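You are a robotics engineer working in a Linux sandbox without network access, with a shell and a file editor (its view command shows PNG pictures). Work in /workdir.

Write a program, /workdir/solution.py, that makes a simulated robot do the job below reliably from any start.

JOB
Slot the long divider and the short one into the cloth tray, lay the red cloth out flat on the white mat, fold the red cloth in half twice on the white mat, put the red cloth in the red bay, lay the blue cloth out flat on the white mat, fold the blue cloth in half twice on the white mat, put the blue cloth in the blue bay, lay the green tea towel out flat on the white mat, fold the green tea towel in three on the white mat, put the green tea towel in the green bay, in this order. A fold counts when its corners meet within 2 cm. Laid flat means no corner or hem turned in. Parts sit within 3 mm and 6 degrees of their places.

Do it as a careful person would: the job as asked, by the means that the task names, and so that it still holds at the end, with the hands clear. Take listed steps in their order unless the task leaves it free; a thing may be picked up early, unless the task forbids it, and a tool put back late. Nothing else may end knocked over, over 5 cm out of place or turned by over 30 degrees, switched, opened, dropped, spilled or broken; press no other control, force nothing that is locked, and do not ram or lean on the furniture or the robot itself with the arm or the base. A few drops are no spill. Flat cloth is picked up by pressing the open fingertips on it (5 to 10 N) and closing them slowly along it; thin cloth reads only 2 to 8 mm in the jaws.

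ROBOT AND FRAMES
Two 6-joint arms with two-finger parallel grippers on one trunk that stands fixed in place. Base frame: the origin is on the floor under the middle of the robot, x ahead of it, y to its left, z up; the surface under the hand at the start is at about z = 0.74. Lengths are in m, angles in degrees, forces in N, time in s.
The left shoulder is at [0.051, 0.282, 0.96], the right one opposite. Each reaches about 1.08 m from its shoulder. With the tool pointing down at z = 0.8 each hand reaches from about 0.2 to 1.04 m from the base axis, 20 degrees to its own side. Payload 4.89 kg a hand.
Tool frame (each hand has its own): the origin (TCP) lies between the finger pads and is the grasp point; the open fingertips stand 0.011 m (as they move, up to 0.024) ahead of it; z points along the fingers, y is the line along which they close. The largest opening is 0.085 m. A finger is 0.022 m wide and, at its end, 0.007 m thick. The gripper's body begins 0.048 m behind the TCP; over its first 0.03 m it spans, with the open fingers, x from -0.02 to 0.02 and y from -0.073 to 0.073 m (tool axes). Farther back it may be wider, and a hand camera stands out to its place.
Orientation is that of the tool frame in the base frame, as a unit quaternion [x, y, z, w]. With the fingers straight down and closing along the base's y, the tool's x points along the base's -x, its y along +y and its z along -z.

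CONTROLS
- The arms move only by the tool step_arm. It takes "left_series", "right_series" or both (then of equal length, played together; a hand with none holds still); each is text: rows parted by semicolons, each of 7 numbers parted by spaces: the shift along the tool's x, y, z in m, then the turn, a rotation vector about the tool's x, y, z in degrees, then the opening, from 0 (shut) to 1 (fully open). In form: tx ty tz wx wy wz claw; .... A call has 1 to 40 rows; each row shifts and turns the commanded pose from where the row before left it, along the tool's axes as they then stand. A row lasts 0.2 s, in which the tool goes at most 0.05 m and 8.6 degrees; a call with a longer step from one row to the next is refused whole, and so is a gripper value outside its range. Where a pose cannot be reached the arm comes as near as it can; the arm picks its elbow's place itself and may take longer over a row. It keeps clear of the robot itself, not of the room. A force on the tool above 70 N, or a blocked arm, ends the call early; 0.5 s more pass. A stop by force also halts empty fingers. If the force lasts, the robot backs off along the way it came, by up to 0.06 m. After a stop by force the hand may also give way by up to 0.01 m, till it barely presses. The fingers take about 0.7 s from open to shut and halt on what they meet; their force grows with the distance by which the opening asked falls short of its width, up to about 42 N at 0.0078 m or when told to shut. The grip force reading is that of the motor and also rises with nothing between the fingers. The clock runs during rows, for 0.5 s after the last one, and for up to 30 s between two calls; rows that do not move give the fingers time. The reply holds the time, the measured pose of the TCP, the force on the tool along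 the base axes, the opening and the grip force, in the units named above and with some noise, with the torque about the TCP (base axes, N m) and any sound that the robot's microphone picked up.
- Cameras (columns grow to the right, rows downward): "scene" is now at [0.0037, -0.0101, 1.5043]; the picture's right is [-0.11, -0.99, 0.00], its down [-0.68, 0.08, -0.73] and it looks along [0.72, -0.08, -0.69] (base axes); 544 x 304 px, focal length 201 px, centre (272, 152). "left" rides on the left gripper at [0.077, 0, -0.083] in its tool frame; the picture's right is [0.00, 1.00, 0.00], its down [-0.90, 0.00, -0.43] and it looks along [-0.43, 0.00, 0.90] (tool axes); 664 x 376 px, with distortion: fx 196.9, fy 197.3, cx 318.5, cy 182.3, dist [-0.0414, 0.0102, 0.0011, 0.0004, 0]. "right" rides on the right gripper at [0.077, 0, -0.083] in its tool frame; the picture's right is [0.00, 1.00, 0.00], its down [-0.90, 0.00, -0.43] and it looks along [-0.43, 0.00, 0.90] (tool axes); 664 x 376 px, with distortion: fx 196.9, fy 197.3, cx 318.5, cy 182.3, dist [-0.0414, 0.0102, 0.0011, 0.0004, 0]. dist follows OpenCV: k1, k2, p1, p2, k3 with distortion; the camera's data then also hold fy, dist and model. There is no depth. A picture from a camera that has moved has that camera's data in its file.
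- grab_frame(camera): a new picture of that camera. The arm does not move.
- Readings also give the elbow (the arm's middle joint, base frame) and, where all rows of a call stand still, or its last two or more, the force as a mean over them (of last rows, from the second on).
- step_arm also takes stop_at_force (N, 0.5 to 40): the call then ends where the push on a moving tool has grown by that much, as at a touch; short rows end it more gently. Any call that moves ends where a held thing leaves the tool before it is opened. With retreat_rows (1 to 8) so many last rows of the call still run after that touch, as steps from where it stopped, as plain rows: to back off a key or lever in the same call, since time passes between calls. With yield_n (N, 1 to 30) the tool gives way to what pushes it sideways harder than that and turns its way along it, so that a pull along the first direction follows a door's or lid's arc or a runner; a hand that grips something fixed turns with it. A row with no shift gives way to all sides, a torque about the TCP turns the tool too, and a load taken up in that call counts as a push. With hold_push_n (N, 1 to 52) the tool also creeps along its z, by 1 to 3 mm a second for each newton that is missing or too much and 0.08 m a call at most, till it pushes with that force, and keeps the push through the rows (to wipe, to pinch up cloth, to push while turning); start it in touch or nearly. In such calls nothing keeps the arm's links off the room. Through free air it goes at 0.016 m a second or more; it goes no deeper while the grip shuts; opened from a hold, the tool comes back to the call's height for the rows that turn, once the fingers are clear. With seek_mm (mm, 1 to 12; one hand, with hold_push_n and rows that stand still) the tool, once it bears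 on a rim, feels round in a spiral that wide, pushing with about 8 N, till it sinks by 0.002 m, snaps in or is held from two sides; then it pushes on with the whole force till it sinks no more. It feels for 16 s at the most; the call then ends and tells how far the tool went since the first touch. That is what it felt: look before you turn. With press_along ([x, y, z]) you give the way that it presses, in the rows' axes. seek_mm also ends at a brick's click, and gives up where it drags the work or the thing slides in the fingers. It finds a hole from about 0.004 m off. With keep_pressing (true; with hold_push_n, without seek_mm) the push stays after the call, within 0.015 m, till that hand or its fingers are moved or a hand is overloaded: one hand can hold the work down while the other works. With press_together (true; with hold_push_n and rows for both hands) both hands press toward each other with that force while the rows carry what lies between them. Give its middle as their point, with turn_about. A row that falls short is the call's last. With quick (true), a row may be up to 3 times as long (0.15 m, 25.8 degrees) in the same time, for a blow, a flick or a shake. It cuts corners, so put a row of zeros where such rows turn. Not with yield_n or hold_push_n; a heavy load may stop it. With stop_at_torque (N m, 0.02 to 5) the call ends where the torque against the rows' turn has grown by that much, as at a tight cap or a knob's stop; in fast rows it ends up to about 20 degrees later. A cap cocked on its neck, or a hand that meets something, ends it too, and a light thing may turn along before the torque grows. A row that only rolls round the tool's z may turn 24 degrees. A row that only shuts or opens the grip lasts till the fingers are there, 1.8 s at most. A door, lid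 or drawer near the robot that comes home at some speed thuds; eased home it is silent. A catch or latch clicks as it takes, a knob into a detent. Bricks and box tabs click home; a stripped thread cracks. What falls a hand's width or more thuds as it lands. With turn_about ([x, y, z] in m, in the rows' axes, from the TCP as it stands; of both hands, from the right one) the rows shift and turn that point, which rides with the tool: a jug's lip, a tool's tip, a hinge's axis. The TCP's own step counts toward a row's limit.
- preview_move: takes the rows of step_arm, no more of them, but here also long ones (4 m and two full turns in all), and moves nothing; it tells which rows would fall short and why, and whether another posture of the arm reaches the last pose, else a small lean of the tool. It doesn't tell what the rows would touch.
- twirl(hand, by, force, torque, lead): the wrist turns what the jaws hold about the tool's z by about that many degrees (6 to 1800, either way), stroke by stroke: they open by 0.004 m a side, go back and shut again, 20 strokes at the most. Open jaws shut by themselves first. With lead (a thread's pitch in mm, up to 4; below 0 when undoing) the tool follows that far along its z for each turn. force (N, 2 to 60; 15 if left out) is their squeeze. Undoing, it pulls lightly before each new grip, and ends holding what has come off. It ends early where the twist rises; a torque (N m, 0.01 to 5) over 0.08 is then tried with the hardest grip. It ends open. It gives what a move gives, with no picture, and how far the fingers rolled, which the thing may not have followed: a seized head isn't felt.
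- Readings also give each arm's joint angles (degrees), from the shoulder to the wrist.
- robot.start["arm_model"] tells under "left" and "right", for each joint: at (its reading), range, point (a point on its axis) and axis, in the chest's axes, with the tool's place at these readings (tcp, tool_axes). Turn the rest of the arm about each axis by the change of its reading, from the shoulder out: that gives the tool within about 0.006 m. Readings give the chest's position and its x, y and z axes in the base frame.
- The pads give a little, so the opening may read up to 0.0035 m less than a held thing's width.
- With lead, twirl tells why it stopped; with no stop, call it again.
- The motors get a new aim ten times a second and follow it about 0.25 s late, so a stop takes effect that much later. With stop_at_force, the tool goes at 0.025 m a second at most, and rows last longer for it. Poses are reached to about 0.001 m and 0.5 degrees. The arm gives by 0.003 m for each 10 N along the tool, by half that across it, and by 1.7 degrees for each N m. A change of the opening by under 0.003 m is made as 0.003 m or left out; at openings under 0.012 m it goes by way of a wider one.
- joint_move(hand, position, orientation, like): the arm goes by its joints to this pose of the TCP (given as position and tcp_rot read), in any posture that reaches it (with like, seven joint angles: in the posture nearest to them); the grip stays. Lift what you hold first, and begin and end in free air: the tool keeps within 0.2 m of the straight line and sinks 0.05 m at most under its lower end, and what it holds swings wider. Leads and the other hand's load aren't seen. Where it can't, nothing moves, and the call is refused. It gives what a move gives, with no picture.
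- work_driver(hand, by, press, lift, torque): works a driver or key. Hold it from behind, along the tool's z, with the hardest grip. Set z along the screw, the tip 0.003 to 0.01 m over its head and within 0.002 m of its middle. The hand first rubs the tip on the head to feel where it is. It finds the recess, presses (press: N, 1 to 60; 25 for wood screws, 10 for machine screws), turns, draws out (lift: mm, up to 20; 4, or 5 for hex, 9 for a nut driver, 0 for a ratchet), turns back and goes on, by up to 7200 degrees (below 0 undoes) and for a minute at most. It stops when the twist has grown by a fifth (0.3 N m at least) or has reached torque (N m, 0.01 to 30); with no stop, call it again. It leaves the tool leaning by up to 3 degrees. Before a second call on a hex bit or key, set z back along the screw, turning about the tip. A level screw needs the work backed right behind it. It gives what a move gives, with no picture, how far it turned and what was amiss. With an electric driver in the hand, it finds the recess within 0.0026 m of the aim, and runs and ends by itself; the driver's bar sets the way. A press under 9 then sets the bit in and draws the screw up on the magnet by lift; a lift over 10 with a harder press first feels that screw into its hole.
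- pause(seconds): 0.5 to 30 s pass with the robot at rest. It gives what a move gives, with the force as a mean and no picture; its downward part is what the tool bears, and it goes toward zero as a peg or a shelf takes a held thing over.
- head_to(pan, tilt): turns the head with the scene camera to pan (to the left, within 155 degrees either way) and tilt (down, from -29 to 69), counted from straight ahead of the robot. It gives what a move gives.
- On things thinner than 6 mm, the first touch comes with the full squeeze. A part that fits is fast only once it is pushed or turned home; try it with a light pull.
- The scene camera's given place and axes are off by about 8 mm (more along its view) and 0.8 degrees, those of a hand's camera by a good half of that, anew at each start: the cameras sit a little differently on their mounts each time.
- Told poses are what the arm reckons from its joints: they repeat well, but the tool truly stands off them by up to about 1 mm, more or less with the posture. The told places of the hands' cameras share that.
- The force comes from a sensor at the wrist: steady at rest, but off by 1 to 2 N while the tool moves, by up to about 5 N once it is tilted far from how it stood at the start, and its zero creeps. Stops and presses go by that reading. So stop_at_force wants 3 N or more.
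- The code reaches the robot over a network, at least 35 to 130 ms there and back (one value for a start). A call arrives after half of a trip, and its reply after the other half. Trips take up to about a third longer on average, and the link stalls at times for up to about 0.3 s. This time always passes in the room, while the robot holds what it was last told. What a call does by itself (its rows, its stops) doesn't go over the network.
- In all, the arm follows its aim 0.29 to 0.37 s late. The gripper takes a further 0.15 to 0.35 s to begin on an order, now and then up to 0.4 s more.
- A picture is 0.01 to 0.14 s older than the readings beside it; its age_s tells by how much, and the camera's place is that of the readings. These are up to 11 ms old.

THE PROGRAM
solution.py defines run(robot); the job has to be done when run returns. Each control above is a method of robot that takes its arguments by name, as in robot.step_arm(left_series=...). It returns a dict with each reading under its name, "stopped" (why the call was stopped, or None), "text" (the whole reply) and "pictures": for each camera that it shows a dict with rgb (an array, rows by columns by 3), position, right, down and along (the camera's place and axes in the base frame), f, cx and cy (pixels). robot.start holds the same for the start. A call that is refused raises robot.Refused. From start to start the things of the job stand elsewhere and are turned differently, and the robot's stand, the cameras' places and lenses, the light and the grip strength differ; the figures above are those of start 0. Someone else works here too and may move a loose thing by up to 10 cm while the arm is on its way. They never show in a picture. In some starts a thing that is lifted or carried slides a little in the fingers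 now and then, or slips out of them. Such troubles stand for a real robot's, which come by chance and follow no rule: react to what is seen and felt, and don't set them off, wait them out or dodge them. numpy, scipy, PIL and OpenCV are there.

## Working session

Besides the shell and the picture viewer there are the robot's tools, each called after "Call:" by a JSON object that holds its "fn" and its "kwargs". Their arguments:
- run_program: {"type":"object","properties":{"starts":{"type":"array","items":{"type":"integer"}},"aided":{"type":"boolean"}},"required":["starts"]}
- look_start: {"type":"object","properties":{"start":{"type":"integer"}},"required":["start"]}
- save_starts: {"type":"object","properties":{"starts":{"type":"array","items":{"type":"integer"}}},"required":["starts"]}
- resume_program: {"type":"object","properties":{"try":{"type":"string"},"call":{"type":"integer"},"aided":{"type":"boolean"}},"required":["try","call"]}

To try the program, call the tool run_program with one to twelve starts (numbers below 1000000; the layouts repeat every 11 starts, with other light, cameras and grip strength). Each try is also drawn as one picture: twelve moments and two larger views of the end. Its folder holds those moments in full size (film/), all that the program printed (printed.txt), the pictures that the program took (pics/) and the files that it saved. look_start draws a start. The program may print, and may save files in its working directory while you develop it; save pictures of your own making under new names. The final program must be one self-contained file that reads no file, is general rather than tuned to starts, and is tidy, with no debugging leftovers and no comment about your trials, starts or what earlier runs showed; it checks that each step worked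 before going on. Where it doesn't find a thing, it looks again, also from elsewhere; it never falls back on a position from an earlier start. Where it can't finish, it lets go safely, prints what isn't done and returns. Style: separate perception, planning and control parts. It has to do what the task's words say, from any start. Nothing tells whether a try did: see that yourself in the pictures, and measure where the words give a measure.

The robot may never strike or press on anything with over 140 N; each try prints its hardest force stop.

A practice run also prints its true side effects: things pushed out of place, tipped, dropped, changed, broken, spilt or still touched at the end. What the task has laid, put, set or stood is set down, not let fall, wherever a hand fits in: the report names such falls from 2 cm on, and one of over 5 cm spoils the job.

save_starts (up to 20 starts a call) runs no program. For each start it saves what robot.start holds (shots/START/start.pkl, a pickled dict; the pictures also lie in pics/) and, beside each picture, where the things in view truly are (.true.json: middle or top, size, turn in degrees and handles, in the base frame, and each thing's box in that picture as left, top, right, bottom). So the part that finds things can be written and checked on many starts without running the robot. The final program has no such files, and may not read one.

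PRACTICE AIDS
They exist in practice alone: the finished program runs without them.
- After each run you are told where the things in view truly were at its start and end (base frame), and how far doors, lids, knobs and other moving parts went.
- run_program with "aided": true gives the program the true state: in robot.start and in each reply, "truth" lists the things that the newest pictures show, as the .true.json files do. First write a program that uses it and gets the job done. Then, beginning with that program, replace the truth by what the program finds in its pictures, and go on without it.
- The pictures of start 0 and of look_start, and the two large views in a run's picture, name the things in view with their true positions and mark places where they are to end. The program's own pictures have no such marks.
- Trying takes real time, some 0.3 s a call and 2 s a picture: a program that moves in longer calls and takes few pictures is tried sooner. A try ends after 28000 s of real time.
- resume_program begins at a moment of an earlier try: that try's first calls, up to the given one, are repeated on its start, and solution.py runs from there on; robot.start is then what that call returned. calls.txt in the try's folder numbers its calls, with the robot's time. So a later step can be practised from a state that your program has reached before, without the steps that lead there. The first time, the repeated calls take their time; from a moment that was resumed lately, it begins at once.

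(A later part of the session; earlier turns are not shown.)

```bash
cd /workdir; cat dev/p5_cloth.py
```

```text
PIN_PRESS, COMB_PIN_PRESS, COMB_PRESS, SLIDE_PRESS = 14.0, 8.0, -3.0, 6.0      # below 0 the fingertips stay off the table
LEAST_OPENING = {1: 0.0011, 2: 0.0022, 3: 0.00285, 4: 0.0034}                   # what so many layers read in the jaws
ROLLED, THICKEST = 0.0035, 0.02     # a hem that reads this much more is rolled up; what reads over the latter is no cloth


class ClothHands:
    """What the hands do with cloth: pinch it, take it along a course, comb it and slide it."""

    def __init__(self, hands, mover):
        self.hands, self.mover = hands, mover

    def holding(self, sides, least=0.0006, most=THICKEST):
        return all(least < self.hands.opening(side) < most for side in sides)

    def close_along(self, spots, push, pinch, outward):
        """The rows with which hands that touch the cloth press on it and close along it.

        The press is eased before the last squeeze, which could otherwise drive the cloth into the mat.
        """
        rows, claws = {}, np.linspace(pinch.claw, 0.1, max(3, int(pinch.claw / 0.08)))
        for side, pose in spots.items():
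            sway = 0.0013 * unit(pose.R[:, 0] * [1, 1, 0])
            rises = np.diff(finger_reach(claws)) * abs(pose.R[2, 2])
            closing = [(at_height(-outward * pinch.slide / len(rises), rise), claw) for rise, claw in zip(rises, claws[1:])]
            closing += [(0 * UP, 0.1)] * 2
            rows[side] = [((push[side] - pinch.press) / ARM_STIFFNESS * UP, pinch.claw), (0 * UP, pinch.claw)]
            rows[side] += [(shift + sway * (-1) ** k, claw) for k, (shift, claw) in enumerate(closing)]
            rows[side] += [((pinch.press - 0.5) / ARM_STIFFNESS * UP - sway * (len(closing) % 2), 0.0), (0 * UP, 0.0)]
        return rows

    def pinch(self, move, pin=None):
        """Pinches up the hold of a move, while another hand may press down at pin; True if each hand then holds cloth."""
        spots, pinch = move.rig.spots, move.hold.pinch
        push = self.mover.touch({**spots, **(pin or {})}, pinch.claw)
        for side in pin or ():
            self.hands.nudge({side: [((push[side] - PIN_PRESS) / ARM_STIFFNESS * UP, pinch.claw)]})
        self.hands.nudge(self.close_along(spots, push, pinch, move.hold.outward))
        return self.holding(spots)

    def let_go(self, sides, claw=0.6):
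        away = {side: self.hands.pose(side).backed(0.06) for side in sides}
        self.hands.move(claws(sides, claw), dict(rows=1), away)

    def follow(self, path, speed):
        """Takes the hands along a path; goes on with one hand if the other loses its hold. False if both have."""
        hands, first = self.hands, next(iter(path[0]))
        for _ in range(3):
            stopped = hands.move(*[dict(poses, speed=speed) for poses in path])
            if not any(self.holding([side]) for side in path[0]):
                return False
            if not stopped:
                break
            path = path[nearest_leg([poses[first].p for poses in path], hands.pose(first).p):]
        return True

    def stretch(self, move, widest):
        """Draws the hands apart till the hem between them is taut; returns the Rig as it then is."""
        hands = self.hands
        taut = hands.move(dict(widest.poses(move.course.rise[-1]), speed=0.02), stop_at_force=3)
        return move.rig.widened(length((hands.pose("left").p - hands.pose("right").p)[:2]) - 0.004 * bool(taut))

    def lift_and_lay(self, move, widest):
        """Lifts a cloth, stretches it and lays it down; returns where it was let go and whether a hand held
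        several layers, or None if it did not come up."""
        hands, rig, course = self.hands, move.rig, move.course
        if not (self.pinch(move) and self.follow(rig.path(course.rise), 0.18)):
            return self.let_go(rig.spots)
        layered = max(hands.opening(side) for side in rig.spots) > ONE_PLY
        if widest.span > rig.span + 0.004 and self.holding(rig.spots):
            rig = self.stretch(move, widest)
        self.follow(rig.path(course.fall) or move.rig.path(course.fall), 0.15)
        places = [hands.pose(side).p[:2] for side in rig.spots]
        self.let_go(rig.spots)
        return places, layered

    def part(self, move, pin):
        """Takes a cloth along a course while the other hand presses down at pin."""
        if self.pinch(move, pin):
            self.follow(move.rig.path(move.course.rise + move.course.fall), 0.12)
        self.let_go([*move.rig.spots, *pin], 0.4)

    def scoop(self, move, layers, surplus):
        """Scoops up an end that juts out over the table's edge; returns whether the jaws read its layers and no more than surplus over."""
        hands, sides = self.hands, list(move.approach[0])
        if len(sides) == 1:
            self.mover.rest(other_side(*sides))
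        self.mover.go(move.approach[0], **claws(sides, SCOOP_CLAW))
        hands.move(*move.approach[1:-1], dict(move.approach[-1], speed=0.1), dict(rows=1))
        if any(length(hands.pose(side).p - pose.p) > 0.004 for side, pose in move.approach[-1].items()):
            return False
        narrowed, stroked, shut = move.stroke
        legs = [dict(poses, speed=0.05) for poses in move.scoop] + [dict(narrowed, **claws(sides, STROKE_CLAW), rows=6)]
        for side in sides[::-1] if length(stroked["right"].p - narrowed["right"].p) > 0.001 else ():     # one holds, the other strokes
            legs += [{side + "_claw": STROKE_CLAW, other_side(side) + "_claw": 0.0}, dict(rows=6), {side: stroked[side], "speed": 0.03}, {}]
        hands.move(*legs, dict(shut, **claws(sides, 0.0), rows=2), dict(rows=4))
        return self.holding(sides, LEAST_OPENING[layers], LEAST_OPENING[layers] + surplus)

    def back_off(self, move):
        """Lets go of an end that has been scooped up."""
        hands, sides = self.hands, list(move.approach[0])
        hands.move(claws(sides, SLIP_CLAW), {side: hands.pose(side).shifted([-0.04, 0, 0]) for side in sides}, move.approach[0])

    def scoop_and_lay(self, move, layers, surplus=0.012):
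        """Scoops up an end and lays it down elsewhere; False if it was not well caught."""
        if not self.scoop(move, layers, surplus):
            self.back_off(move)
            return False
        self.follow(move.course, 0.12)
        self.hands.move(dict(rows=1), claws(move.slip[0], SLIP_CLAW), dict(rows=1), dict(move.slip[0], speed=0.07), move.slip[1])
        return True

    def comb(self, comb):
        hands, push = self.hands, self.mover.touch(comb.spots, COMB_CLAW)
        count, rows = int(length(comb.stroke) / 0.008), {}
        for side in comb.spots:
            press, stroke = (COMB_PRESS, comb.stroke) if side == comb.sweeper else (COMB_PIN_PRESS, 0 * UP)
            rows[side] = [(shift, COMB_CLAW) for shift in [(push[side] - press) / ARM_STIFFNESS * UP, 0 * UP] + [stroke / count] * count]
        hands.nudge(rows, stop_at_force=25)
        hands.move({side: hands.pose(side).backed(0.06) for side in comb.spots})

    def slide(self, slide):
        hands, sides = self.hands, list(slide.path[0])
        self.mover.touch(slide.path[0], 1.0)
        legs = [{side: Pose(at_height(pose.p, hands.pose(side).p[2]), pose.R) for side, pose in poses.items()} for poses in slide.path[1:]]
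        hands.move(*[dict(poses, speed=0.1) for poses in legs], dict(rows=1), hold_push_n=SLIDE_PRESS)
        hands.move({side: hands.pose(side).raised(0.06) for side in sides})

    def fish(self, side, above, goal):
        """Feels down from a pose for cloth at an unknown height, pinches it up and lowers it at goal."""
        hands = self.hands
        self.mover.rest(other_side(side))
        self.mover.go({side: above}, **{side + "_claw": STACK_PINCH.claw})
        hands.move({side: above.raised(TABLE_Z - above.p[2])}, stop_at_force=4)
        hands.nudge(self.close_along({side: above}, {side: 4.0}, STACK_PINCH, np.zeros(2)))
        if self.holding([side]):
            way = [above.raised(0.2), goal.raised(above.p[2] + 0.2 - goal.p[2]), goal]
            self.follow([{side: self.mover.reach.lean(side, pose) or pose} for pose in way], 0.12)
        self.let_go([side], STACK_PINCH.claw)


ROUNDS = 70     # how often a cloth is looked at and handled to spread it before it is given up


class ClothHandler:
    """Spreads, folds and stows the cloths, looking after each step at what came of it."""

    def __init__(self, hands, mover, bench, tray):
        self.hands, self.mover, self.bench, self.tray = hands, mover, bench, tray
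        self.reach, self.work = mover.reach, ClothHands(hands, mover)
        self.planner, self.edge = ClothPlanner(self.reach, bench), EdgePlanner(self.reach, bench)
        self.chance = np.random.default_rng(0)
        self.waiting = list(CLOTHS)     # the cloths that are not yet in their bays
        self.expected = None            # where the cloth in work should lie
        self.pictures = []
        self.rounds = 0

    def view(self, at):
        """Takes a picture with each hand from over this place."""
        goal = {}
        for side, aside in zip(SIDES, (0.135, -0.135)):
            for pull in (0.0, 0.06, 0.12, 0.2):
                place = at + [0, aside] + pull * unit(self.reach.arms[side].base[:2] - at)
                goal[side] = self.reach.lean(side, Pose(at_height(place, self.bench.mat_z + 0.29), tool_down(0)))
                if goal[side] and length(yaw_and_tilt(goal[side].R)[1]) < 25:
                    break
        self.mover.go({s: pose or self.reach.rest_pose(s) for s, pose in goal.items()}, settle=True, left_claw=1, right_claw=1)
        self.pictures = [self.hands.look(side) for side in SIDES]

    def outline_of(self, cloth, near, layers=1):
        """The outline of a cloth outside the tray in the newest pictures, or None."""
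        to_tray = self.tray.pose.inverse()
        return find_outline(self.pictures, cloth.colour, near, self.bench.mat_z + 0.002 + LAYER * layers,
                            lambda points: abs(to_tray @ points)[..., :2].max(axis=-1) < TRAY_HALF + 0.003)

    def find(self, cloth, layers=1):
        """The outline of a cloth, looked for where it is expected, then round the mat, and at last in the tray."""
        places = [self.bench.mat + shift for shift in ([0, 0.32], [0, 0], [0, 0.5], [0.18, 0.15])]
        for at in places if self.expected is None else [self.expected] + places:
            for _ in range(3):
                self.view(at)
                outline = self.outline_of(cloth, at, layers)
                if outline is None or (outline.whole and length(outline.centre - at) < 0.13):
                    break
                at = np.maximum(outline.centre, [self.bench.edge_x + 0.08, -np.inf])
            if outline:
                self.expected = np.maximum(outline.centre, [self.bench.edge_x + 0.08, -np.inf])
                return outline
        self.fetch_from_tray(cloth)
        raise Setback(f"the {cloth.name} was not found")

    def in_the_way(self, cloth, outline, other):
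        """Whether another cloth lies where this one is worked, or touches it and so may be caught in it."""
        inside = abs(self.bench.local(other.points) - self.bench.local(self.planner.place_for(cloth))) < np.flip(cloth.size) / 2
        touching = min(length(point - outline.nearest(point)) for point in other.points[::4]) < 0.008
        return touching or inside.all(axis=1).any()

    def make_room(self, cloth, outline, others):
        """Takes another cloth that is in the way off to the left; returns whether there was one."""
        for name, other in others.items():
            park = self.bench.mat + [-0.04, 0.33 if name == self.waiting[1].name and len(others) > 1 else 0.44]
            plan = self.in_the_way(cloth, outline, other) and self.planner.parting(outline, other, park)
            if plan:
                self.work.part(*plan)
                return True
        return False

    def spread(self, cloth):
        """Lays a cloth out flat on the mat; returns its outline."""
        spreading, partings = Spreading(self.planner, cloth, self.chance), 0
        while self.rounds < ROUNDS:
            self.rounds += 1
            outline = self.find(cloth)
            others = {c.name: seen for c in self.waiting if c is not cloth and (seen := self.outline_of(c, outline.centre))}
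            if spreading.set_down and self.make_room(cloth, outline, others):
                partings += 1
                if partings > 3:
                    raise Impasse(f"the {cloth.name} is caught in another cloth and does not come free")
                continue
            step = spreading.next_step(outline, [self.tray, *others.values()])
            if step is None:
                return outline
            if isinstance(step, Comb):
                self.work.comb(step)
                continue
            if isinstance(step, Slide):
                self.work.slide(step)
            elif isinstance(step, Turnover):
                self.turn_over(cloth, outline, step.facing)
            elif laid := self.work.lift_and_lay(step, self.planner.widest(step, cloth.size[0] - 0.02)):
                spreading.lifted(*laid)
                partings = 0
            else:
                spreading.missed += step.hold.places
                continue
            self.expected = self.planner.place_for(cloth)
        raise Setback(f"the {cloth.name} does not come to lie flat")

    def draw_in(self, cloth, outline, shape):
        """Slides a cloth that hangs over the table's edge back on to the mat; returns its outline."""
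        if outline.points[:, 0].min() < self.bench.edge_x:
            corners = outline.quad()
            if slide := self.planner.sliding(outline.centre, corners, [Step(outline.centre + [0.06, 0], 0.0)], shape.layers):
                self.work.slide(slide)
                self.expected = slide.end
                return self.find(cloth, shape.layers)
        return outline

    def present(self, cloth, outline, shape, facing, more=0.0):
        """Slides a cloth till the side that faces this way juts out over the table's edge; returns its corners or None."""
        corners, area, jut = facing_first(outline.quad(), facing), outline.area, shape.jut + more
        depths = side_lengths(corners)[[3, 1]]
        for attempt in range(5):
            if abs(self.bench.edge_x - corners[:2, 0] - jut).max() < 0.002 * (1 + min(shape.layers, 3)) + 0.0007 * attempt:
                return as_drooping(outline, corners)
            slide = self.planner.presenting(corners, shape, jut)
            if slide is None:
                break
            self.work.slide(slide)
            self.expected = slide.end
            outline = self.find(cloth, shape.layers)
            if abs(outline.area / area - 0.98) > 0.1:
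                break
            corners = undrooped(outline.quad(), depths)
        return None

    def turn_over(self, cloth, outline, facing):
        """Takes a cloth by the faces of one hem and lays it out anew."""
        corners = self.present(cloth, outline, cloth.flat, facing, 0.004)
        if corners is not None:
            if move := self.edge.turning_over(corners, self.planner.place_for(cloth), cloth.size[1]):
                self.work.scoop_and_lay(move, 1)

    def smooth(self, cloth, outline, shape, facing):
        """Strokes the corners of one end of a cloth flat between the fingers; returns its outline."""
        corners = self.present(cloth, outline, shape, facing)
        if move := corners is not None and self.edge.folding_over(corners, 0.0, STROKE):
            self.work.scoop(move, shape.layers, ROLLED)
            self.work.back_off(move)
        outline = self.draw_in(cloth, self.find(cloth, shape.layers), shape)
        if not shape.fits(outline, 0.003):
            raise Setback(f"the {cloth.name} was rumpled in smoothing it")
        return outline

    def fold_once(self, cloth, outline, before, fold):
        """Makes one fold in a cloth that has the shape before; returns its outline."""
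        facing = heading(fold.facing)
        for attempt in range(3):
            corners = self.present(cloth, outline, before, facing, 0.002 * attempt)
            move = corners is not None and self.edge.folding_over(corners, fold.bare, STROKE * (before.layers == 1))
            if not move:
                break
            self.work.scoop_and_lay(move, before.layers, ROLLED)
            self.expected = corners[2:].mean(axis=0) - [(0.12 + fold.bare) / 2, 0]
            outline, facing = self.draw_in(cloth, self.find(cloth, fold.shape.layers), before), heading(180)
            if fold.shape.fits(outline):
                return outline
            if not before.fits(outline, 0.003):
                break
        raise Setback(f"a fold of the {cloth.name} went amiss")

    def fold(self, cloth, outline):
        """Folds a flat cloth; a square's four corners come to lie far right. Returns its outline."""
        shape = cloth.flat
        for fold in cloth.folds:
            outline, shape = self.fold_once(cloth, outline, shape, fold), fold.shape
        return outline

    def look_into_bay(self, cloth):
        """The outline of what lies of a cloth in and round its bay, seen from straight above, or None."""
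        bay = self.tray.bay(cloth.colour)
        self.pictures = self.mover.look_at("right", bay.p, [0, 20, -20, 45, -45], distance=0.3, steepness=88)
        return self.pictures and find_outline(self.pictures, cloth.colour, bay.p, bay.p[2] + 0.006)

    def fetch_from_tray(self, cloth):
        """Takes a cloth that lies in or on the tray back to the mat."""
        self.mover.rest("left")
        outline = self.look_into_bay(cloth)
        if outline and outline.area > 1.6 * np.prod(LABEL_SIZE):
            above = self.planner.over_tray(outline, self.tray.pose)
            if above is None:
                raise Impasse(f"the {cloth.name} lies badly in the tray and cannot be reached")
            self.expected = self.bench.mat
            self.work.fish("right", above, Pose(at_height(self.bench.mat, self.bench.mat_z + 0.06), above.R))

    def stow(self, cloth, outline):
        """Puts a folded cloth into its bay; a square is held near its corners, so that these stay together."""
        facing, aside, draws = (heading(0), 0.025, {0: 0.008, -90: 0.008}) if cloth.square else (heading(-90), 0.0, {90: 0.065, -90: 0.022})
        shape = cloth.folded
        for attempt in range(4):
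            corners = self.present(cloth, outline, shape, facing, 0.004 * attempt)
            if corners is None:
                break
            self.mover.rest("left")
            self.tray.look([c.colour for c in self.waiting])
            move = self.edge.into_bay(corners, aside, self.tray.bay(cloth.colour), draws)
            if move is None:
                raise Setback(f"the {cloth.colour} bay is out of reach")
            if self.work.scoop_and_lay(move, shape.layers):
                stowed = self.look_into_bay(cloth)
                if stowed and lies_in_bay(stowed, cloth, self.tray.bay(cloth.colour)):
                    return
                self.fetch_from_tray(cloth)
                break
            outline, facing = self.draw_in(cloth, self.find(cloth, shape.layers), shape), heading(180)
            if not shape.fits(outline, 0.003):
                break
        raise Setback(f"the {cloth.name} did not come to lie folded in its bay")

    def put_away(self, cloth):
        """Spreads, folds and stows one cloth, beginning anew where a step goes amiss."""
        self.expected, self.rounds, troubles = None, 0, []
        while self.rounds < ROUNDS and len(troubles) < 10:
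            try:
                self.stow(cloth, self.fold(cloth, self.spread(cloth)))
                return self.waiting.remove(cloth)
            except Impasse:
                raise
            except Setback as setback:
                troubles.append(setback)
                self.regroup(setback)
        raise troubles[-1]

    def regroup(self, setback):
        low = [side for side in SIDES if self.hands.pose(side).p[2] < TABLE_Z + 0.12 or self.hands.claw[side] < 0.1]
        if low:
            self.work.let_go(low)
```

```bash
cd /workdir; cat dev/p2b_cloth.py dev/p3b_cloth.py
```

```text
# --- Cloth ---------------------------------------------------------------------------

FREE_ROWS = 195     # a hand's picture shows no part of its own open gripper above this row


def unhidden(picture):
    """Where a hand's picture is not covered by its own black gripper."""
    bright = cv2.GaussianBlur(picture.rgb.max(axis=2), (0, 0), 1.0)
    tinted = np.maximum.reduce([colour_score(picture.rgb, c) for c in ("red", "green", "blue")]) > 1
    hidden = (bright < 110) & ~tinted
    hidden[:FREE_ROWS] = False
    hidden = cv2.morphologyEx(hidden.astype(np.uint8), cv2.MORPH_OPEN, np.ones((5, 5), np.uint8))
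    return cv2.dilate(hidden, np.ones((7, 7), np.uint8)) == 0


def colour_map(pictures, colour, grid, z):
    """The colour's score on a level plane: the least of the pictures that show a place, 0 where none does."""
    points = grid.points(z)
    scores = [np.where(p.sample(unhidden(p), points) > 0.99, p.sample(colour_score(p.rgb, colour), points), np.inf)
              for p in pictures]
    score = np.min(scores, axis=0)
    return np.where(np.isfinite(score), score, 0.0), np.isfinite(score)


@dataclass
class Vertex:
    """A place where an outline turns left, by so many degrees."""
    index: int
    at: np.ndarray
    turn: float

    @property
    def likeness(self):
        """From 0 to 1, how likely it is one of the cloth's own corners."""
        return float(np.interp(self.turn, [30, 45, 70, 110], [0.1, 0.3, 0.8, 1.0]))


class Outline:
    """The outline of a cloth seen from above, as points 1 mm apart that run anticlockwise."""

    def __init__(self, mask, grid, whole):
        self.mask, self.grid, self.whole = mask, grid, whole
        contour = max(cv2.findContours(mask.astype(np.uint8), cv2.RETR_EXTERNAL, cv2.CHAIN_APPROX_NONE)[0], key=len)
        points = ndimage.gaussian_filter1d(grid.to_world(contour[:, 0]), 1.5, axis=0, mode="wrap")
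        if cv2.contourArea(points.astype(np.float32), oriented=True) < 0:
            points = points[::-1]
        points = np.vstack([points, points[:1]])
        run = np.r_[0, np.cumsum(np.linalg.norm(np.diff(points, axis=0), axis=1))]
        marks = np.arange(0, run[-1], 0.001)
        self.points = np.stack([np.interp(marks, run, points[:, k]) for k in (0, 1)], -1)
        self.area = float(mask.sum()) * grid.cell ** 2
        self.centre = grid.to_world(np.argwhere(mask).mean(axis=0)[::-1])

    def point(self, index):
        return self.points[index % len(self.points)]

    def stretch(self, first, last):
        """The points from one index to another, going round."""
        return self.point(first + np.arange((last - first) % len(self.points) + 1))

    def nearest(self, xy):
        return self.points[np.argmin(np.linalg.norm(self.points - xy, axis=1))]

    def covers(self, xy):
        return self.grid.pick(self.mask, xy)

    def inner(self, depth):
        """Places 4 mm apart that lie at least this deep inside, or else the deepest."""
        deep = ndimage.distance_transform_edt(self.mask)[::4, ::4] * self.grid.cell
        return self.grid.to_world(4 * np.argwhere(deep >= min(depth, deep.max()))[:, ::-1])

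    def vertices(self):
        def turning(step):
            ahead, behind = ((way * (np.roll(self.points, -way * step, axis=0) - self.points)) @ [1, 1j] for way in (1, -1))
            return np.angle(ahead / behind, deg=True)

        wide = turning(22)
        sharp = wide + 0.5 * turning(9)
        peaks = (sharp == ndimage.maximum_filter1d(sharp, 41, mode="wrap")) & (wide > 28)
        return [Vertex(int(k), self.points[k], float(wide[k])) for k in np.flatnonzero(peaks)]

    def box(self):
        """The corners, anticlockwise, of the smallest rectangle round the outline."""
        corners = cv2.boxPoints(cv2.minAreaRect(self.points.astype(np.float32) * 1000)).astype(float) / 1000
        return corners if left_of(corners[1] - corners[0]) @ (corners[2] - corners[1]) > 0 else corners[::-1]

    def quad(self):
        """The four corners, anticlockwise, of the straight-sided shape that fits the outline best."""
        corners = self.box()
        for _ in range(2):
            along = unit(np.roll(corners, -1, axis=0) - corners)
            nearest = np.argmin([abs((self.points - c) @ left_of(u)) for c, u in zip(corners, along)], axis=0)
            lines = []
            for k in range(4):
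                part = self.points[nearest == k]
                part = part[len(part) // 10:] if len(part) > 10 else corners[[k, (k + 1) % 4]]
                fit = cv2.fitLine((part * 1000).astype(np.float32), cv2.DIST_HUBER, 0, 0.01, 0.01)[:, 0].astype(float)
                lines.append((fit[2:] / 1000, fit[:2] if abs(fit[:2] @ along[k]) > 0.9 else along[k]))
            corners = np.array([p + u * ((q - p) @ left_of(v)) / (u @ left_of(v))
                                for (p, u), (q, v) in zip(lines[-1:] + lines[:-1], lines)])
        return corners


def find_outline(pictures, colour, near, z, shun=None):
    """The largest patch of this colour around a place, leaving out the places that shun tells; None if there is none."""
    grid = Grid(near, 0.3, 0.001)
    score, seen = colour_map(pictures, colour, grid, z)
    mask = score > 1
    if shun is not None:
        mask &= ~shun(grid.points(z))
    mask = cv2.morphologyEx(mask.astype(np.uint8), cv2.MORPH_CLOSE, np.ones((3, 3), np.uint8))
    labels, count = ndimage.label(ndimage.binary_fill_holes(mask))
    if count == 0:
        return None
    index = np.arange(1, count + 1)
    areas = ndimage.sum(mask, labels, index) * grid.cell ** 2
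    away = np.linalg.norm(np.array(ndimage.center_of_mass(labels > 0, labels, index)) - grid.count / 2, axis=1) * grid.cell
    best = int(np.argmax(areas * np.exp(-(away / 0.2) ** 2)))
    if areas[best] < 0.003:
        return None
    mask = labels == best + 1
    seen[[0, -1]] = seen[:, [0, -1]] = False
    rim = cv2.dilate(mask.astype(np.uint8), np.ones((5, 5), np.uint8)) > 0
    return Outline(mask, grid, whole=(rim & ~mask & ~seen).sum() < 25)


def side_lengths(corners):
    return np.linalg.norm(np.roll(corners, -1, axis=0) - corners, axis=1)


def long_side_first(corners):
    return np.roll(corners, -int(side_lengths(corners) @ [1, -1, 1, -1] < 0), axis=0)


def facing_first(corners, direction):
    """The corners, anticlockwise, beginning with the side that faces this way."""
    sides = unit(np.roll(corners, -1, axis=0) - corners)
    return np.roll(corners, -int(np.argmax(sides @ left_of(direction))), axis=0)


def near_side_first(corners):
    """The corners in the order near left, near right, far right, far left."""
    return facing_first(corners, heading(180))


def undrooped(corners, depths):
    """The corners, near side first, of a cloth whose left and right sides are this long, as if its near end did not droop."""
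    corners = near_side_first(corners)
    far = corners[[3, 2]]
    return np.vstack([far + unit(corners[:2] - far) * depths[:, None], corners[2:]])


def as_drooping(outline, corners):
    """Undrooped corners, with the near ones drawn in by most of what the hem beside them is seen to lack.

    Fingers that scoop up a drooping hem get that much less of it.
    """
    drawn = corners.copy()
    for k, inward in enumerate((-1, 1)):
        seen = [outline.points[abs(outline.points[:, 1] - corners[k, 1] - inward * aside) < 0.002, 0].min(initial=np.inf)
                for aside in (0.01, 0.018, 0.026)]
        drawn[k, 0] += 0.8 * np.clip(np.subtract(seen, corners[k, 0]), -0.005, 0.02).mean()
    return drawn


def long_bearing(corners):
    a, b, c, d = long_side_first(corners)
    return bearing(b - a + c - d)


@dataclass
class Flaw:
    """A place where a nearly flat cloth falls short of its rectangle by depth: a corner or hem is turned in, or pleated."""
    kind: str
    at: np.ndarray
    outward: np.ndarray
    depth: float


def find_flaws(outline, size, leeway=0.0):
    """The flaws of a cloth that should lie as a rectangle of this size (long, short)."""
    box, full, flaws = long_side_first(outline.box()), np.tile(size, 2), []
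    along = unit(np.roll(box, -1, axis=0) - box)
    tips = outline.points[np.argmax(outline.points @ (np.roll(along, 1, axis=0) - along).T, axis=0)]
    sides = along * full[:, None]
    misses = box.mean(axis=0) + (np.roll(sides, 1, axis=0) - sides) / 2 - tips
    short = full - side_lengths(tips) > 0.02 + leeway
    for k, (tip, miss) in enumerate(zip(tips, misses)):
        if any(short[side] and length(miss) > 0.7 * length(misses[other]) for side, other in ((k - 1, k - 1), (k, k - 3))):
            flaws.append(Flaw("corner", tip, unit(miss), length(miss)))
        marks = np.linspace(tip, tips[k - 3], 13)[2:-2]
        dents = [length(mark - outline.nearest(mark)) * (not outline.covers(mark)) for mark in marks]
        if max(dents) > 0.009 + leeway:
            flaws.append(Flaw("hem", outline.nearest(marks[np.argmax(dents)]), -left_of(along[k]), max(dents)))
    return flaws


def lies_as(outline, size, over):
    """Whether a cloth covers a rectangle of this size (long, short) and nothing sticks out by more than over."""
    excess = side_lengths(long_side_first(outline.box()))[:2] - size
    return excess.max() < over and excess.min() > -0.02 and outline.area > 0.86 * size[0] * size[1]


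# --- Holds on cloth ------------------------------------------------------------------

LAYER = 0.001           # the thickness of one layer of cloth
ONE_PLY = 0.0029        # a ridge of a single layer reads less than this in the jaws


@dataclass
class Shape:
    """How a cloth lies: its size (long, short), the layers at its thinner end, and by how much it may stand over that size."""
    size: tuple
    layers: int
    over: float
    lopsided: bool = False      # whether its other end is thicker

    @property
    def jut(self):
        """How far its thinner end can stand out over the table's edge before it droops."""
        return (0.018, 0.022, 0.027, 0.028)[self.layers - 1]

    def fits(self, outline, leeway=0.0):
        return lies_as(outline, self.size, self.over + leeway)


@dataclass
class Fold:
    """The end of a cloth that faces this bearing is laid over till so much of the cloth stays bare, and gives it this shape."""
    facing: float
    bare: float
    shape: Shape


@dataclass
class Cloth:
    name: str
    colour: str
    size: tuple
    folds: tuple

    @property
    def flat(self):
        return Shape(self.size, 1, 0.02)

    @property
    def folded(self):
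        return self.folds[-1].shape

    @property
    def square(self):
        return self.size[0] == self.size[1]

    def openness(self, outline):
        return outline.area / (self.size[0] * self.size[1])


HALVED_TWICE = (Fold(180, 0.004, Shape((0.245, 0.1225), 2, 0.01)), Fold(-90, 0.004, Shape((0.1225, 0.1225), 4, 0.012)))
IN_THREE = (Fold(90, 0.121, Shape((0.245, 0.23), 1, 0.014, True)), Fold(0, 0.005, Shape((0.245, 0.115), 3, 0.014)))
CLOTHS = (Cloth("red cloth", "red", (0.245, 0.245), HALVED_TWICE), Cloth("blue cloth", "blue", (0.245, 0.245), HALVED_TWICE),
          Cloth("green tea towel", "green", (0.345, 0.245), IN_THREE))


@dataclass
class Pinch:
    """How cloth is pinched up: how far inside its edge, from what opening, sliding how far inwards, pressing how hard."""
    inset: float
    claw: float
    slide: float
    press: float


HEM_PINCH = Pinch(0.015, 0.45, 0.015, 7.0)
TOP_PINCH = Pinch(0.03, 0.3, 0.0, 2.5)          # takes only the upper of two layers
DEEP_PINCH = Pinch(0.028, 0.55, 0.0, 8.0)
CORNER_PINCH = Pinch(0.026, 0.45, 0.0, 6.0)
STACK_PINCH = Pinch(0.032, 0.5, 0.0, 10.0)


@dataclass
class Hold:
    """One or two places by which to lift a cloth, so that it hangs by drop and can be drawn down towards outward."""
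    kind: str
    places: tuple
    outward: np.ndarray
    drop: float
    pinch: Pinch
    promise: float = 1.0

    @property
    def ridge(self):
        return self.outward if self.kind == "corner" else left_of(self.outward)

    @property
    def middle(self):
        return np.mean(self.places, axis=0)


def edge_hold(outline, first, last, cloth, pinch):
    """The Hold by both ends of a stretch of the outline, promising by how straight that is; None if it cannot be a hem."""
    edge = outline.stretch(first, last)
    span, inward = length(edge[-1] - edge[0]), left_of(unit(edge[-1] - edge[0]))
    depths = (edge - edge[0]) @ inward
    if span < 0.12 or len(edge) * 0.001 > 1.35 * span or abs(depths).max() > 0.045:
        return None
    places = []
    for run in (edge[14:60], edge[:-14][::-1][:46]):
        roomy = outline.covers(run + (pinch.inset + 0.02) * inward)
        places.append(run[np.argmax(roomy) if roomy.any() else -1] + pinch.inset * inward)
    drop = cloth.size[span > cloth.size[1] + 0.015] - pinch.inset
    return Hold("hem", tuple(places), -inward, drop, pinch, np.interp(-depths.min(), [0.01, 0.04], [1, 0.15]))


def hem_holds(outline, cloth, pinch):
    """Holds by two vertices that may be neighbouring corners, or by one and a place along its hem."""
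    def like_hem(span, hem):
        return np.interp(span / hem, [0.5, 0.8, 0.98, 1.05], [0.25, 1, 1, 0.03])

    vertices, (long, short), holds = outline.vertices(), cloth.size, []
    for a, b in itertools.permutations(vertices, 2):
        hold, span = edge_hold(outline, a.index, b.index, cloth, pinch), length(b.at - a.at)
        if hold:
            fits = max(0.8 * like_hem(span, short), like_hem(span, long) * (cloth.square or span > short + 0.005))
            hold.promise *= a.likeness * b.likeness * fits
            holds.append(hold)
    for vertex, ends in itertools.product(vertices, ((0, 185), (-185, 0))):
        hold = edge_hold(outline, vertex.index + ends[0], vertex.index + ends[1], cloth, pinch)
        if hold:
            hold.promise *= 0.2 * vertex.likeness
            holds.append(hold)
    return holds


def corner_holds(outline, cloth, promise):
    """Holds with one hand by a vertex; the cloth then hangs out to its opposite corner."""
    cells, holds = outline.inner(0.001), []
    for vertex in outline.vertices():
        outward = unit(vertex.at - cells[np.linalg.norm(cells - vertex.at, axis=1) < 0.04].mean(axis=0))
        holds.append(Hold("corner", (vertex.at - CORNER_PINCH.inset * outward,), outward, np.hypot(*cloth.size) - 0.03,
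                          CORNER_PINCH, promise * vertex.likeness))
    return holds


def lies_in_bay(outline, cloth, bay):
    """Whether a cloth lies folded between the walls of its bay."""
    x, y, _ = abs(bay.inverse() @ np.c_[outline.points, np.zeros(len(outline.points))]).max(axis=0)
    return x < TRAY_HALF / 2 + 0.004 and y < TRAY_HALF / (1 + cloth.square) + 0.004 and cloth.folded.fits(outline, 0.005)
```

```bash
cd /workdir; cat dev/p3c_rim.py dev/p3d_strategy.py dev/p6_job.py dev/p0_head.py
```

```text
# --- Cloth taken by its faces at the table's edge -----------------------------------

STROKE = 0.028                          # how far loosely closed fingers stroke along a hem to its corner
SCOOP_CLAW, STROKE_CLAW, SLIP_CLAW = 0.5, 0.06, 0.23


@dataclass
class Clasp:
    """How a hand takes cloth by its faces: the fingers swung left by splay in its plane, the camera to one side."""
    side: str
    splay: float
    camera: float

    def attitude(self, yaw, pitch):
        """For cloth that runs from the fingers along yaw and down by pitch."""
        return turn(UP, yaw) @ swung((90 - pitch, 0)) @ turn([1, 0, 0], self.splay) @ tool_down(self.camera)

    def pose(self, tip, yaw, pitch, claw=0.0):
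        """The pose in which the tip of the lower finger is at this place."""
        R = self.attitude(yaw, pitch)
        return Pose(tip - finger_reach(claw) * R[:, 2] + np.sign(R[2, 1]) * claw * MAX_OPENING / 2 * R[:, 1], R)


@dataclass
class EdgeMove:
    """The hands' poses that bring the lower fingers under a jutting end, scoop it up, stroke it, lay it down and slip off it."""
    approach: list
    scoop: list
    stroke: list
    course: list
    slip: list

    @classmethod
    def of(cls, tracks):
        poses = [dict(zip(tracks, both)) for both in zip(*tracks.values())]
        return cls(poses[:4], poses[4:6], poses[6:9], poses[9:-2], poses[-2:])


class EdgePlanner:
    """Plans folds, turns and the way into a bay for cloth whose near end juts out over the table's edge."""

    # Ways of a hand: how far ahead and how high as shares of its whole run, and the share of its whole swing.
    # The early swing bends the hem up, so that it lies flat once it is turned over.
    ARC = ((0.0, 0.01, 0.35), (0.01, 0.01, 0.7), (0.06, 0.14, 0.7), (0.2, 0.276, 0.7), (0.42, 0.386, 0.7), (0.6, 0.368, 0.75),
           (0.8, 0.248, 0.9), (0.94, 0.1, 0.98))
    LOOP = ((0.07, 0.2, 0.25), (0.07, 0.55, 0.5), (-0.05, 0.85, 0.6), (-0.2, 0.85, 0.65), (-0.2, 0.53, 0.65), (0.05, 0.52, 0.7),
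            (0.35, 0.48, 0.8), (0.6, 0.27, 0.9), (0.85, 0.06, 1.0))

    def __init__(self, reach, bench):
        self.reach, self.bench = reach, bench

    def can_take(self, side, poses):
        """Whether the arm can take all these poses with nothing but its fingers near the table."""
        for pose in poses:
            posture = self.reach.arms[side].posture(pose)
            x, _, z = posture.balls[5:-1].T
            room = np.hypot(np.maximum(self.bench.edge_x - x, 0), np.maximum(z - TABLE_Z, 0)) - posture.radii[5:-1]
            if room.min() < 0.002 or not self.reach.fits(side, pose):
                return False
        return True

    def scooping(self, clasp, end, yaw, stroke=0.0):
        """(pitch, place of the shut fingertips, poses) for scooping up the end at this place after a stroke to the left, or None.

        The lower finger rises close to the table and draws back a little, for it would push a hem over if it went ahead.
        """
        for pitch in range(10, 45, 5):
            x = self.bench.edge_x - 0.002 - 0.011 * abs(clasp.attitude(yaw, pitch)[0, 0])
            poses = [clasp.pose(np.array([x - back, end[1] - stroke, TABLE_Z + up]), yaw, pitch + steeper, SCOOP_CLAW)
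                     for back, up, steeper in ((0.03, 0.09, 25), (0.045, 0.02, 0), (0.04, -0.028, 0), (0.0, -0.028, 0),
                                               (0.002, -0.008, 0), (0.002, 0.001, 0))]
            poses += [clasp.pose(np.array([x - 0.002, end[1] - aside, TABLE_Z + up]), yaw, pitch, claw)
                      for aside, up, claw in ((stroke, 0.001, STROKE_CLAW), (0.0, 0.001, STROKE_CLAW), (0.0, 0.003, 0.0))]
            if self.can_take(clasp.side, poses):
                return pitch, np.array([x - 0.002, end[1]]), poses
        return None

    def carrying(self, side, near, far, way, least, stroke):
        """(cost, poses) for one hand to scoop up a place of the near end and lay it on another, pitched by least or more."""
        yaw, ahead, z = bearing(far - near), unit(far - near), self.bench.mat_z
        for splay in range(-45, 46, 15):
            clasp = Clasp(side, splay, 90 if side == "right" else -90)

            def steepest(place, up, most):
                for pitch in np.arange(most, min(most, least) - 1, -5):
                    R = clasp.attitude(yaw, pitch)
                    low = 0.007 + 0.011 * abs(R[2, 0]) + 0.014 * abs(R[2, 1]) * (pitch > 90)
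                    pose = clasp.pose(at_height(place, z + max(up, low)), yaw, pitch)
                    if self.can_take(side, [pose]):
                        return pitch, pose
                return None

            if scoop := self.scooping(clasp, near, yaw, stroke):
                low, start, poses = scoop
                run = far - near - (start - near) * 2
                if (landed := steepest(start + run, 0.0, 125)) and (off := steepest(far + 0.019 * ahead, 0.0, landed[0])):
                    swing = max(landed[0], 105) - low
                    course = [steepest(start + share * run, 0.008 + up * length(run), low + swung * swing) for share, up, swung in way]
                    away = self.reach.lean(side, off[1].raised(0.06))
                    if all(course) and away:
                        yield (((low - 10) / 20) ** 2 + ((125 - landed[0]) / 25) ** 2 + (splay / 45) ** 2,
                               poses + [pose for _, pose in course + [landed, off]] + [away])

    def taking_over(self, corners, middle, along, way, least, stroke):
        """The EdgeMove with which both hands lay the near hem round this middle and along this direction, or None."""
        near, half = (corners[0] + corners[1]) / 2, (corners[1] - corners[0]) / 2
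        span = length(half) - 0.018
        options = itertools.product(*(self.carrying(side, near - left * span * unit(half), middle - left * span * unit(along),
                                                    way, least, left * stroke) for side, left in zip(SIDES, (1, -1))))
        for (_, left), (_, right) in sorted(options, key=lambda both: both[0][0] + both[1][0]):
            if all(self.reach.apart(dict(zip(SIDES, both))) > 0.022 for both in zip(left, right)):
                return EdgeMove.of({"left": left, "right": right})
        return None

    def folding_over(self, corners, bare, stroke):
        """The EdgeMove that lays the near end of a cloth down this far from its far end, or None."""
        middle = (corners[2] + corners[3]) / 2 - bare * unit(corners[2] + corners[3] - corners[0] - corners[1])
        moves = (self.taking_over(corners, middle, corners[2] - corners[3], self.ARC, 85, share * stroke) for share in (1, 0.5, 0))
        return next(filter(None, moves), None)

    def turning_over(self, corners, centre, depth):
        """The EdgeMove that lifts a cloth by its near hem and draws it, upside down, up over the table's edge; or None."""
        ahead = heading(self.bench.yaw)[:2]
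        return self.taking_over(corners, centre + (depth / 2 - 0.008) * ahead, -left_of(ahead), self.LOOP, 55, STROKE)

    def laying_in(self, clasp, end, yaw, pitch, hang, drag):
        """The poses that let cloth which hangs from the fingers touch down and draw it out flat up to this end."""
        way = [(hang + drag - 0.008, hang + PLATE_HEIGHT + 0.02), (hang + drag - 0.008, hang + 0.004)]
        way += [(hang * (share - 0.35 * min(share, 1 - share)) + drag * share ** 2, hang * share) for share in (0.7, 0.35)]
        poses = [clasp.pose(end + run * heading(yaw) + height * UP, yaw, pitch) for run, height in way + [(0.0, 0.018)]]
        poses += [poses[-1].backed(0.03), poses[-1].backed(0.04).raised(0.06)]
        return [self.reach.lean(clasp.side, pose, 0.006) or pose for pose in poses[:2]] + poses[2:]

    def into_bay(self, corners, aside, bay, draws):
        """The EdgeMove that takes a cloth, held this far left of its middle, to a bay, or None.

        draws gives, for each bearing in which it may come to run from the fingers, how far it is dragged there.
        """
        near_left, near_right, far_right, far_left = corners
        middle, run = (near_left + near_right) / 2, (far_left + far_right - near_left - near_right) / 2
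        near, yaw, options = middle + aside * left_of(unit(run)), bearing(run), []
        for splay, camera in itertools.product(range(-45, 46, 15), (-90, 90)):
            clasp = Clasp("right", splay, camera)
            if scoop := self.scooping(clasp, near, yaw):
                options += [(((scoop[0] - 10) / 25) ** 2 + (splay / 45) ** 2 + ((pitch - 60) / 25) ** 2 + rank, clasp, scoop, draw, pitch)
                            for pitch in (60, 70, 80, 90) for rank, draw in enumerate(draws)]
        for _, clasp, (low, start, poses), draw, pitch in sorted(options, key=lambda option: option[0]):
            hang = length(run) - length(start - near)
            lying = bay @ Pose(np.zeros(3), turn(UP, draw))
            fall = self.laying_in(clasp, lying @ [length(run) / 2 - hang + 0.008, aside, 0], bearing(lying.R[:, 0]), pitch, hang, draws[draw])
            rise = [clasp.pose(at_height(start + ahead * run, TABLE_Z + up), yaw, tilt) for ahead, up, tilt in
                    ((0.08, 0.35 * hang, low + 15), (0.3, 0.9 * hang, 60), (0.45, hang + PLATE_HEIGHT + 0.025, 65))]
            if self.can_take("right", rise + fall):
                idle = {"left": self.reach.rest_pose("left")}
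                way = self.reach.way(dict(idle, right=rise[-1]), {"right": fall[0]}, 0.02)
                if way:
                    return EdgeMove.of({"right": poses + rise + [point["right"] for point in way] + fall[1:]})
        return None


# --- Spreading -----------------------------------------------------------------------

NEARLY_FLAT, FLAT = 0.78, 0.93      # shares of a cloth's area that its outline covers
HEM_DRAWS = {0: 0.0, 25: 0.7, -25: 0.7, -90: 0.9, 90: 1.0, 180: 1.0}
CORNER_DRAWS = {-90: 0.0, -60: 0.3, -120: 0.3, 90: 0.5, 0: 0.8}


@dataclass
class Turnover:
    """A cloth is taken by the faces of the hem that looks this way, and is laid out upside down."""
    facing: np.ndarray


class Spreading:
    """Chooses, round by round, what is done next to a cloth that does not yet lie flat in its place."""

    def __init__(self, planner, cloth, chance):
        self.planner, self.cloth, self.chance = planner, cloth, chance
        self.history = []       # how open the cloth lay in each round
        self.stale = 0          # rounds since it last lay more open
        self.set_down = []      # where the hands last let go of it
        self.missed = []        # where pinches have caught nothing since then
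        self.layered = False    # whether a hand then held several layers
        self.remedies = 0       # how many remedies were tried on its flaws since they last grew less
        self.flawed = np.inf    # the summed depth of those flaws
        self.shifts = 0

    def lifted(self, places, layered):
        self.set_down, self.layered = places, layered
        self.missed, self.remedies, self.flawed, self.shifts = [], 0, np.inf, 0

    def next_step(self, outline, others):
        """A Move, Turnover, Comb or Slide, or None if the cloth lies flat on the mat; others are the things to keep clear of."""
        cloth, planner, openness = self.cloth, self.planner, self.cloth.openness(outline)
        self.stale = 0 if openness > max(self.history[-3:], default=0.0) + 0.03 else self.stale + 1
        self.history.append(openness)
        corners = outline.quad()
        askew, centre = planner.askew(corners, cloth), planner.place_for(cloth)
        if openness < NEARLY_FLAT:
            return self.lift(outline, others)
        if abs(askew) > 30 and not cloth.square:
            return planner.shifting(corners, centre, askew) or self.lift(outline, others)
        leeway = np.interp(sum(past > FLAT - 0.03 for past in self.history), [10, 28], [0, 0.005])
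        flaws = find_flaws(outline, cloth.size, leeway)
        if flaws or openness < FLAT - 4 * leeway:
            return self.remedy(outline, flaws) or self.lift(outline, others)
        if planner.bench.on_mat(outline.points, 0.002 + 0.003 * self.shifts).all():
            return None
        self.shifts += 1
        return self.shifts < 4 and planner.shifting(corners, centre, askew) or self.lift(outline, others)

    def remedy(self, outline, flaws):
        """The next way to undo the deepest flaw that pinches no new crease into the cloth, or None."""
        flawed = sum(flaw.depth for flaw in flaws)
        if flawed < self.flawed - 0.012:
            self.remedies, self.flawed = 0, flawed
        for remedy in self.order()[self.remedies:] if flaws else ():
            self.remedies += 1
            if step := remedy(outline, sorted(flaws, key=lambda flaw: -flaw.depth)):
                return step
        return None

    def order(self):
        return self.turnover, self.overhang, self.comb, self.turnover

    def turnover(self, outline, flaws):
        """The Turnover by the soundest hem that lets the deepest flaw trail over the table's edge, or None."""
        corners, options = outline.quad(), []
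        for side, end in zip(corners, np.roll(corners, -1, axis=0)):
            facing = -left_of(unit(end - side))
            spin = abs(wrap(bearing(facing) - 180))
            leads = [unit(flaw.at - outline.centre) @ facing for flaw in flaws]
            held = max(flaw.depth * (lead > 0.3) for flaw, lead in zip(flaws, leads))
            if leads[0] < -0.3 and held < 0.026 and (self.cloth.square or spin < 35):
                options.append((held / 0.015 + spin / 180, Turnover(facing)))
        return min(options, key=lambda option: option[0])[1] if options else None

    def overhang(self, outline, flaws):
        return self.planner.overhanging(outline.quad(), self.cloth, flaws[0])

    def comb(self, outline, flaws):
        return self.planner.combing(outline, flaws[0])

    def holds(self, outline, others):
        """The holds worth trying; the longer the cloth has not opened, the more chance has a say in their promise."""
        cloth, openness = self.cloth, self.history[-1]
        heaped = openness < 0.33 or not self.planner.bench.on_mat(outline.centre, 0.02)
        pinch = DEEP_PINCH if len(self.missed) > 1 else HEM_PINCH
        if self.layered and self.stale and not self.missed and self.chance.random() < 0.5:
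            pinch = TOP_PINCH
        holds = corner_holds(outline, cloth, 1.0 if heaped else 0.02 * (1 + self.stale * (openness < NEARLY_FLAT)))
        holds += hem_holds(outline, cloth, pinch) if self.set_down or not heaped else []
        for hold in holds:
            def among(places):
                return [any(length(place - other) < 0.04 for other in places) for place in hold.places]

            hold.promise *= 0.15 ** all(among(self.set_down)) * 0.5 ** sum(among(self.missed))
            room = min(length(place - other.nearest(place)) for place in hold.places for other in others)
            hold.promise *= np.interp(room, [0.0, 0.03, 0.055], [0.002, 0.02, 1.0])
            hold.promise *= 0.5 if openness > NEARLY_FLAT and hold.drop > cloth.size[1] else 1.0
            hold.promise *= np.exp(self.chance.normal(0, 0.1 + 0.1 * min(self.stale, 8)))
        return sorted(holds, key=lambda hold: -hold.promise)

    def courses(self, hold, outline):
        draws = HEM_DRAWS if hold.kind == "hem" else CORNER_DRAWS
        return list(self.planner.laying(hold, outline.centre, self.planner.place_for(self.cloth), draws))

    def lift(self, outline, others):
        """The Move that promises most for lifting the cloth and laying it out anew."""
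        best, worth = None, 0.0
        for hold in self.holds(outline, others):
            if hold.promise <= worth:
                break
            move = self.planner.fit(hold, self.courses(hold, outline), tries=2)
            if move and hold.promise * np.exp(-0.3 * move.cost) > worth:
                best, worth = move, hold.promise * np.exp(-0.3 * move.cost)
        if best is None:
            raise Setback(f"no hold on the {self.cloth.name} is within reach")
        return best


# ======================================================================================
# The job
# ======================================================================================

def run(robot):
    hands = Hands(robot)
    chest = np.array(robot.start["chest position"])
    mover = Mover(hands, Reach({side: ArmModel(robot.start["arm_model"][side], chest) for side in SIDES}))
    to_do = [f"slot in the {divider.name}" for divider in DIVIDERS]
    to_do += [f"lay out, fold and stow the {cloth.name}" for cloth in CLOTHS]
    try:
        bench = survey(hands, mover)
        tray = Tray(mover, bench)
        dividers, cloths = DividerHandler(hands, mover, bench, tray), ClothHandler(hands, mover, bench, tray)
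        for divider in DIVIDERS:
            dividers.slot(divider)
            to_do.pop(0)
        for cloth in CLOTHS:
            cloths.put_away(cloth)
            to_do.pop(0)
    except Setback as setback:
        print(f"Stopped because {setback}. Not done: {'; '.join(to_do)}.")
    try:
        mover.rest(*SIDES)
    except Setback as setback:
        print(f"The hands stay where they are because {setback}.")
"""Slots two dividers into a tray, then spreads, folds and stows three cloths with a two-armed robot.

The file has five parts: geometry, perception, planning, control and the job itself.
Lengths are in metres and angles in degrees, in the robot's base frame.
"""
import itertools
from dataclasses import dataclass

import cv2
import numpy as np
from scipy import ndimage, optimize
from scipy.spatial.transform import Rotation

SIDES = ("left", "right")
UP = np.array([0.0, 0.0, 1.0])
MAX_OPENING = 0.085
CAMERA_PLACE = np.array([0.077, 0.0, -0.083])       # a hand's camera in its tool frame


class Setback(Exception):
    """A step did not work; it may be tried again."""


class Impasse(Setback):
    """A step cannot be done, and trying again would only do harm."""
```

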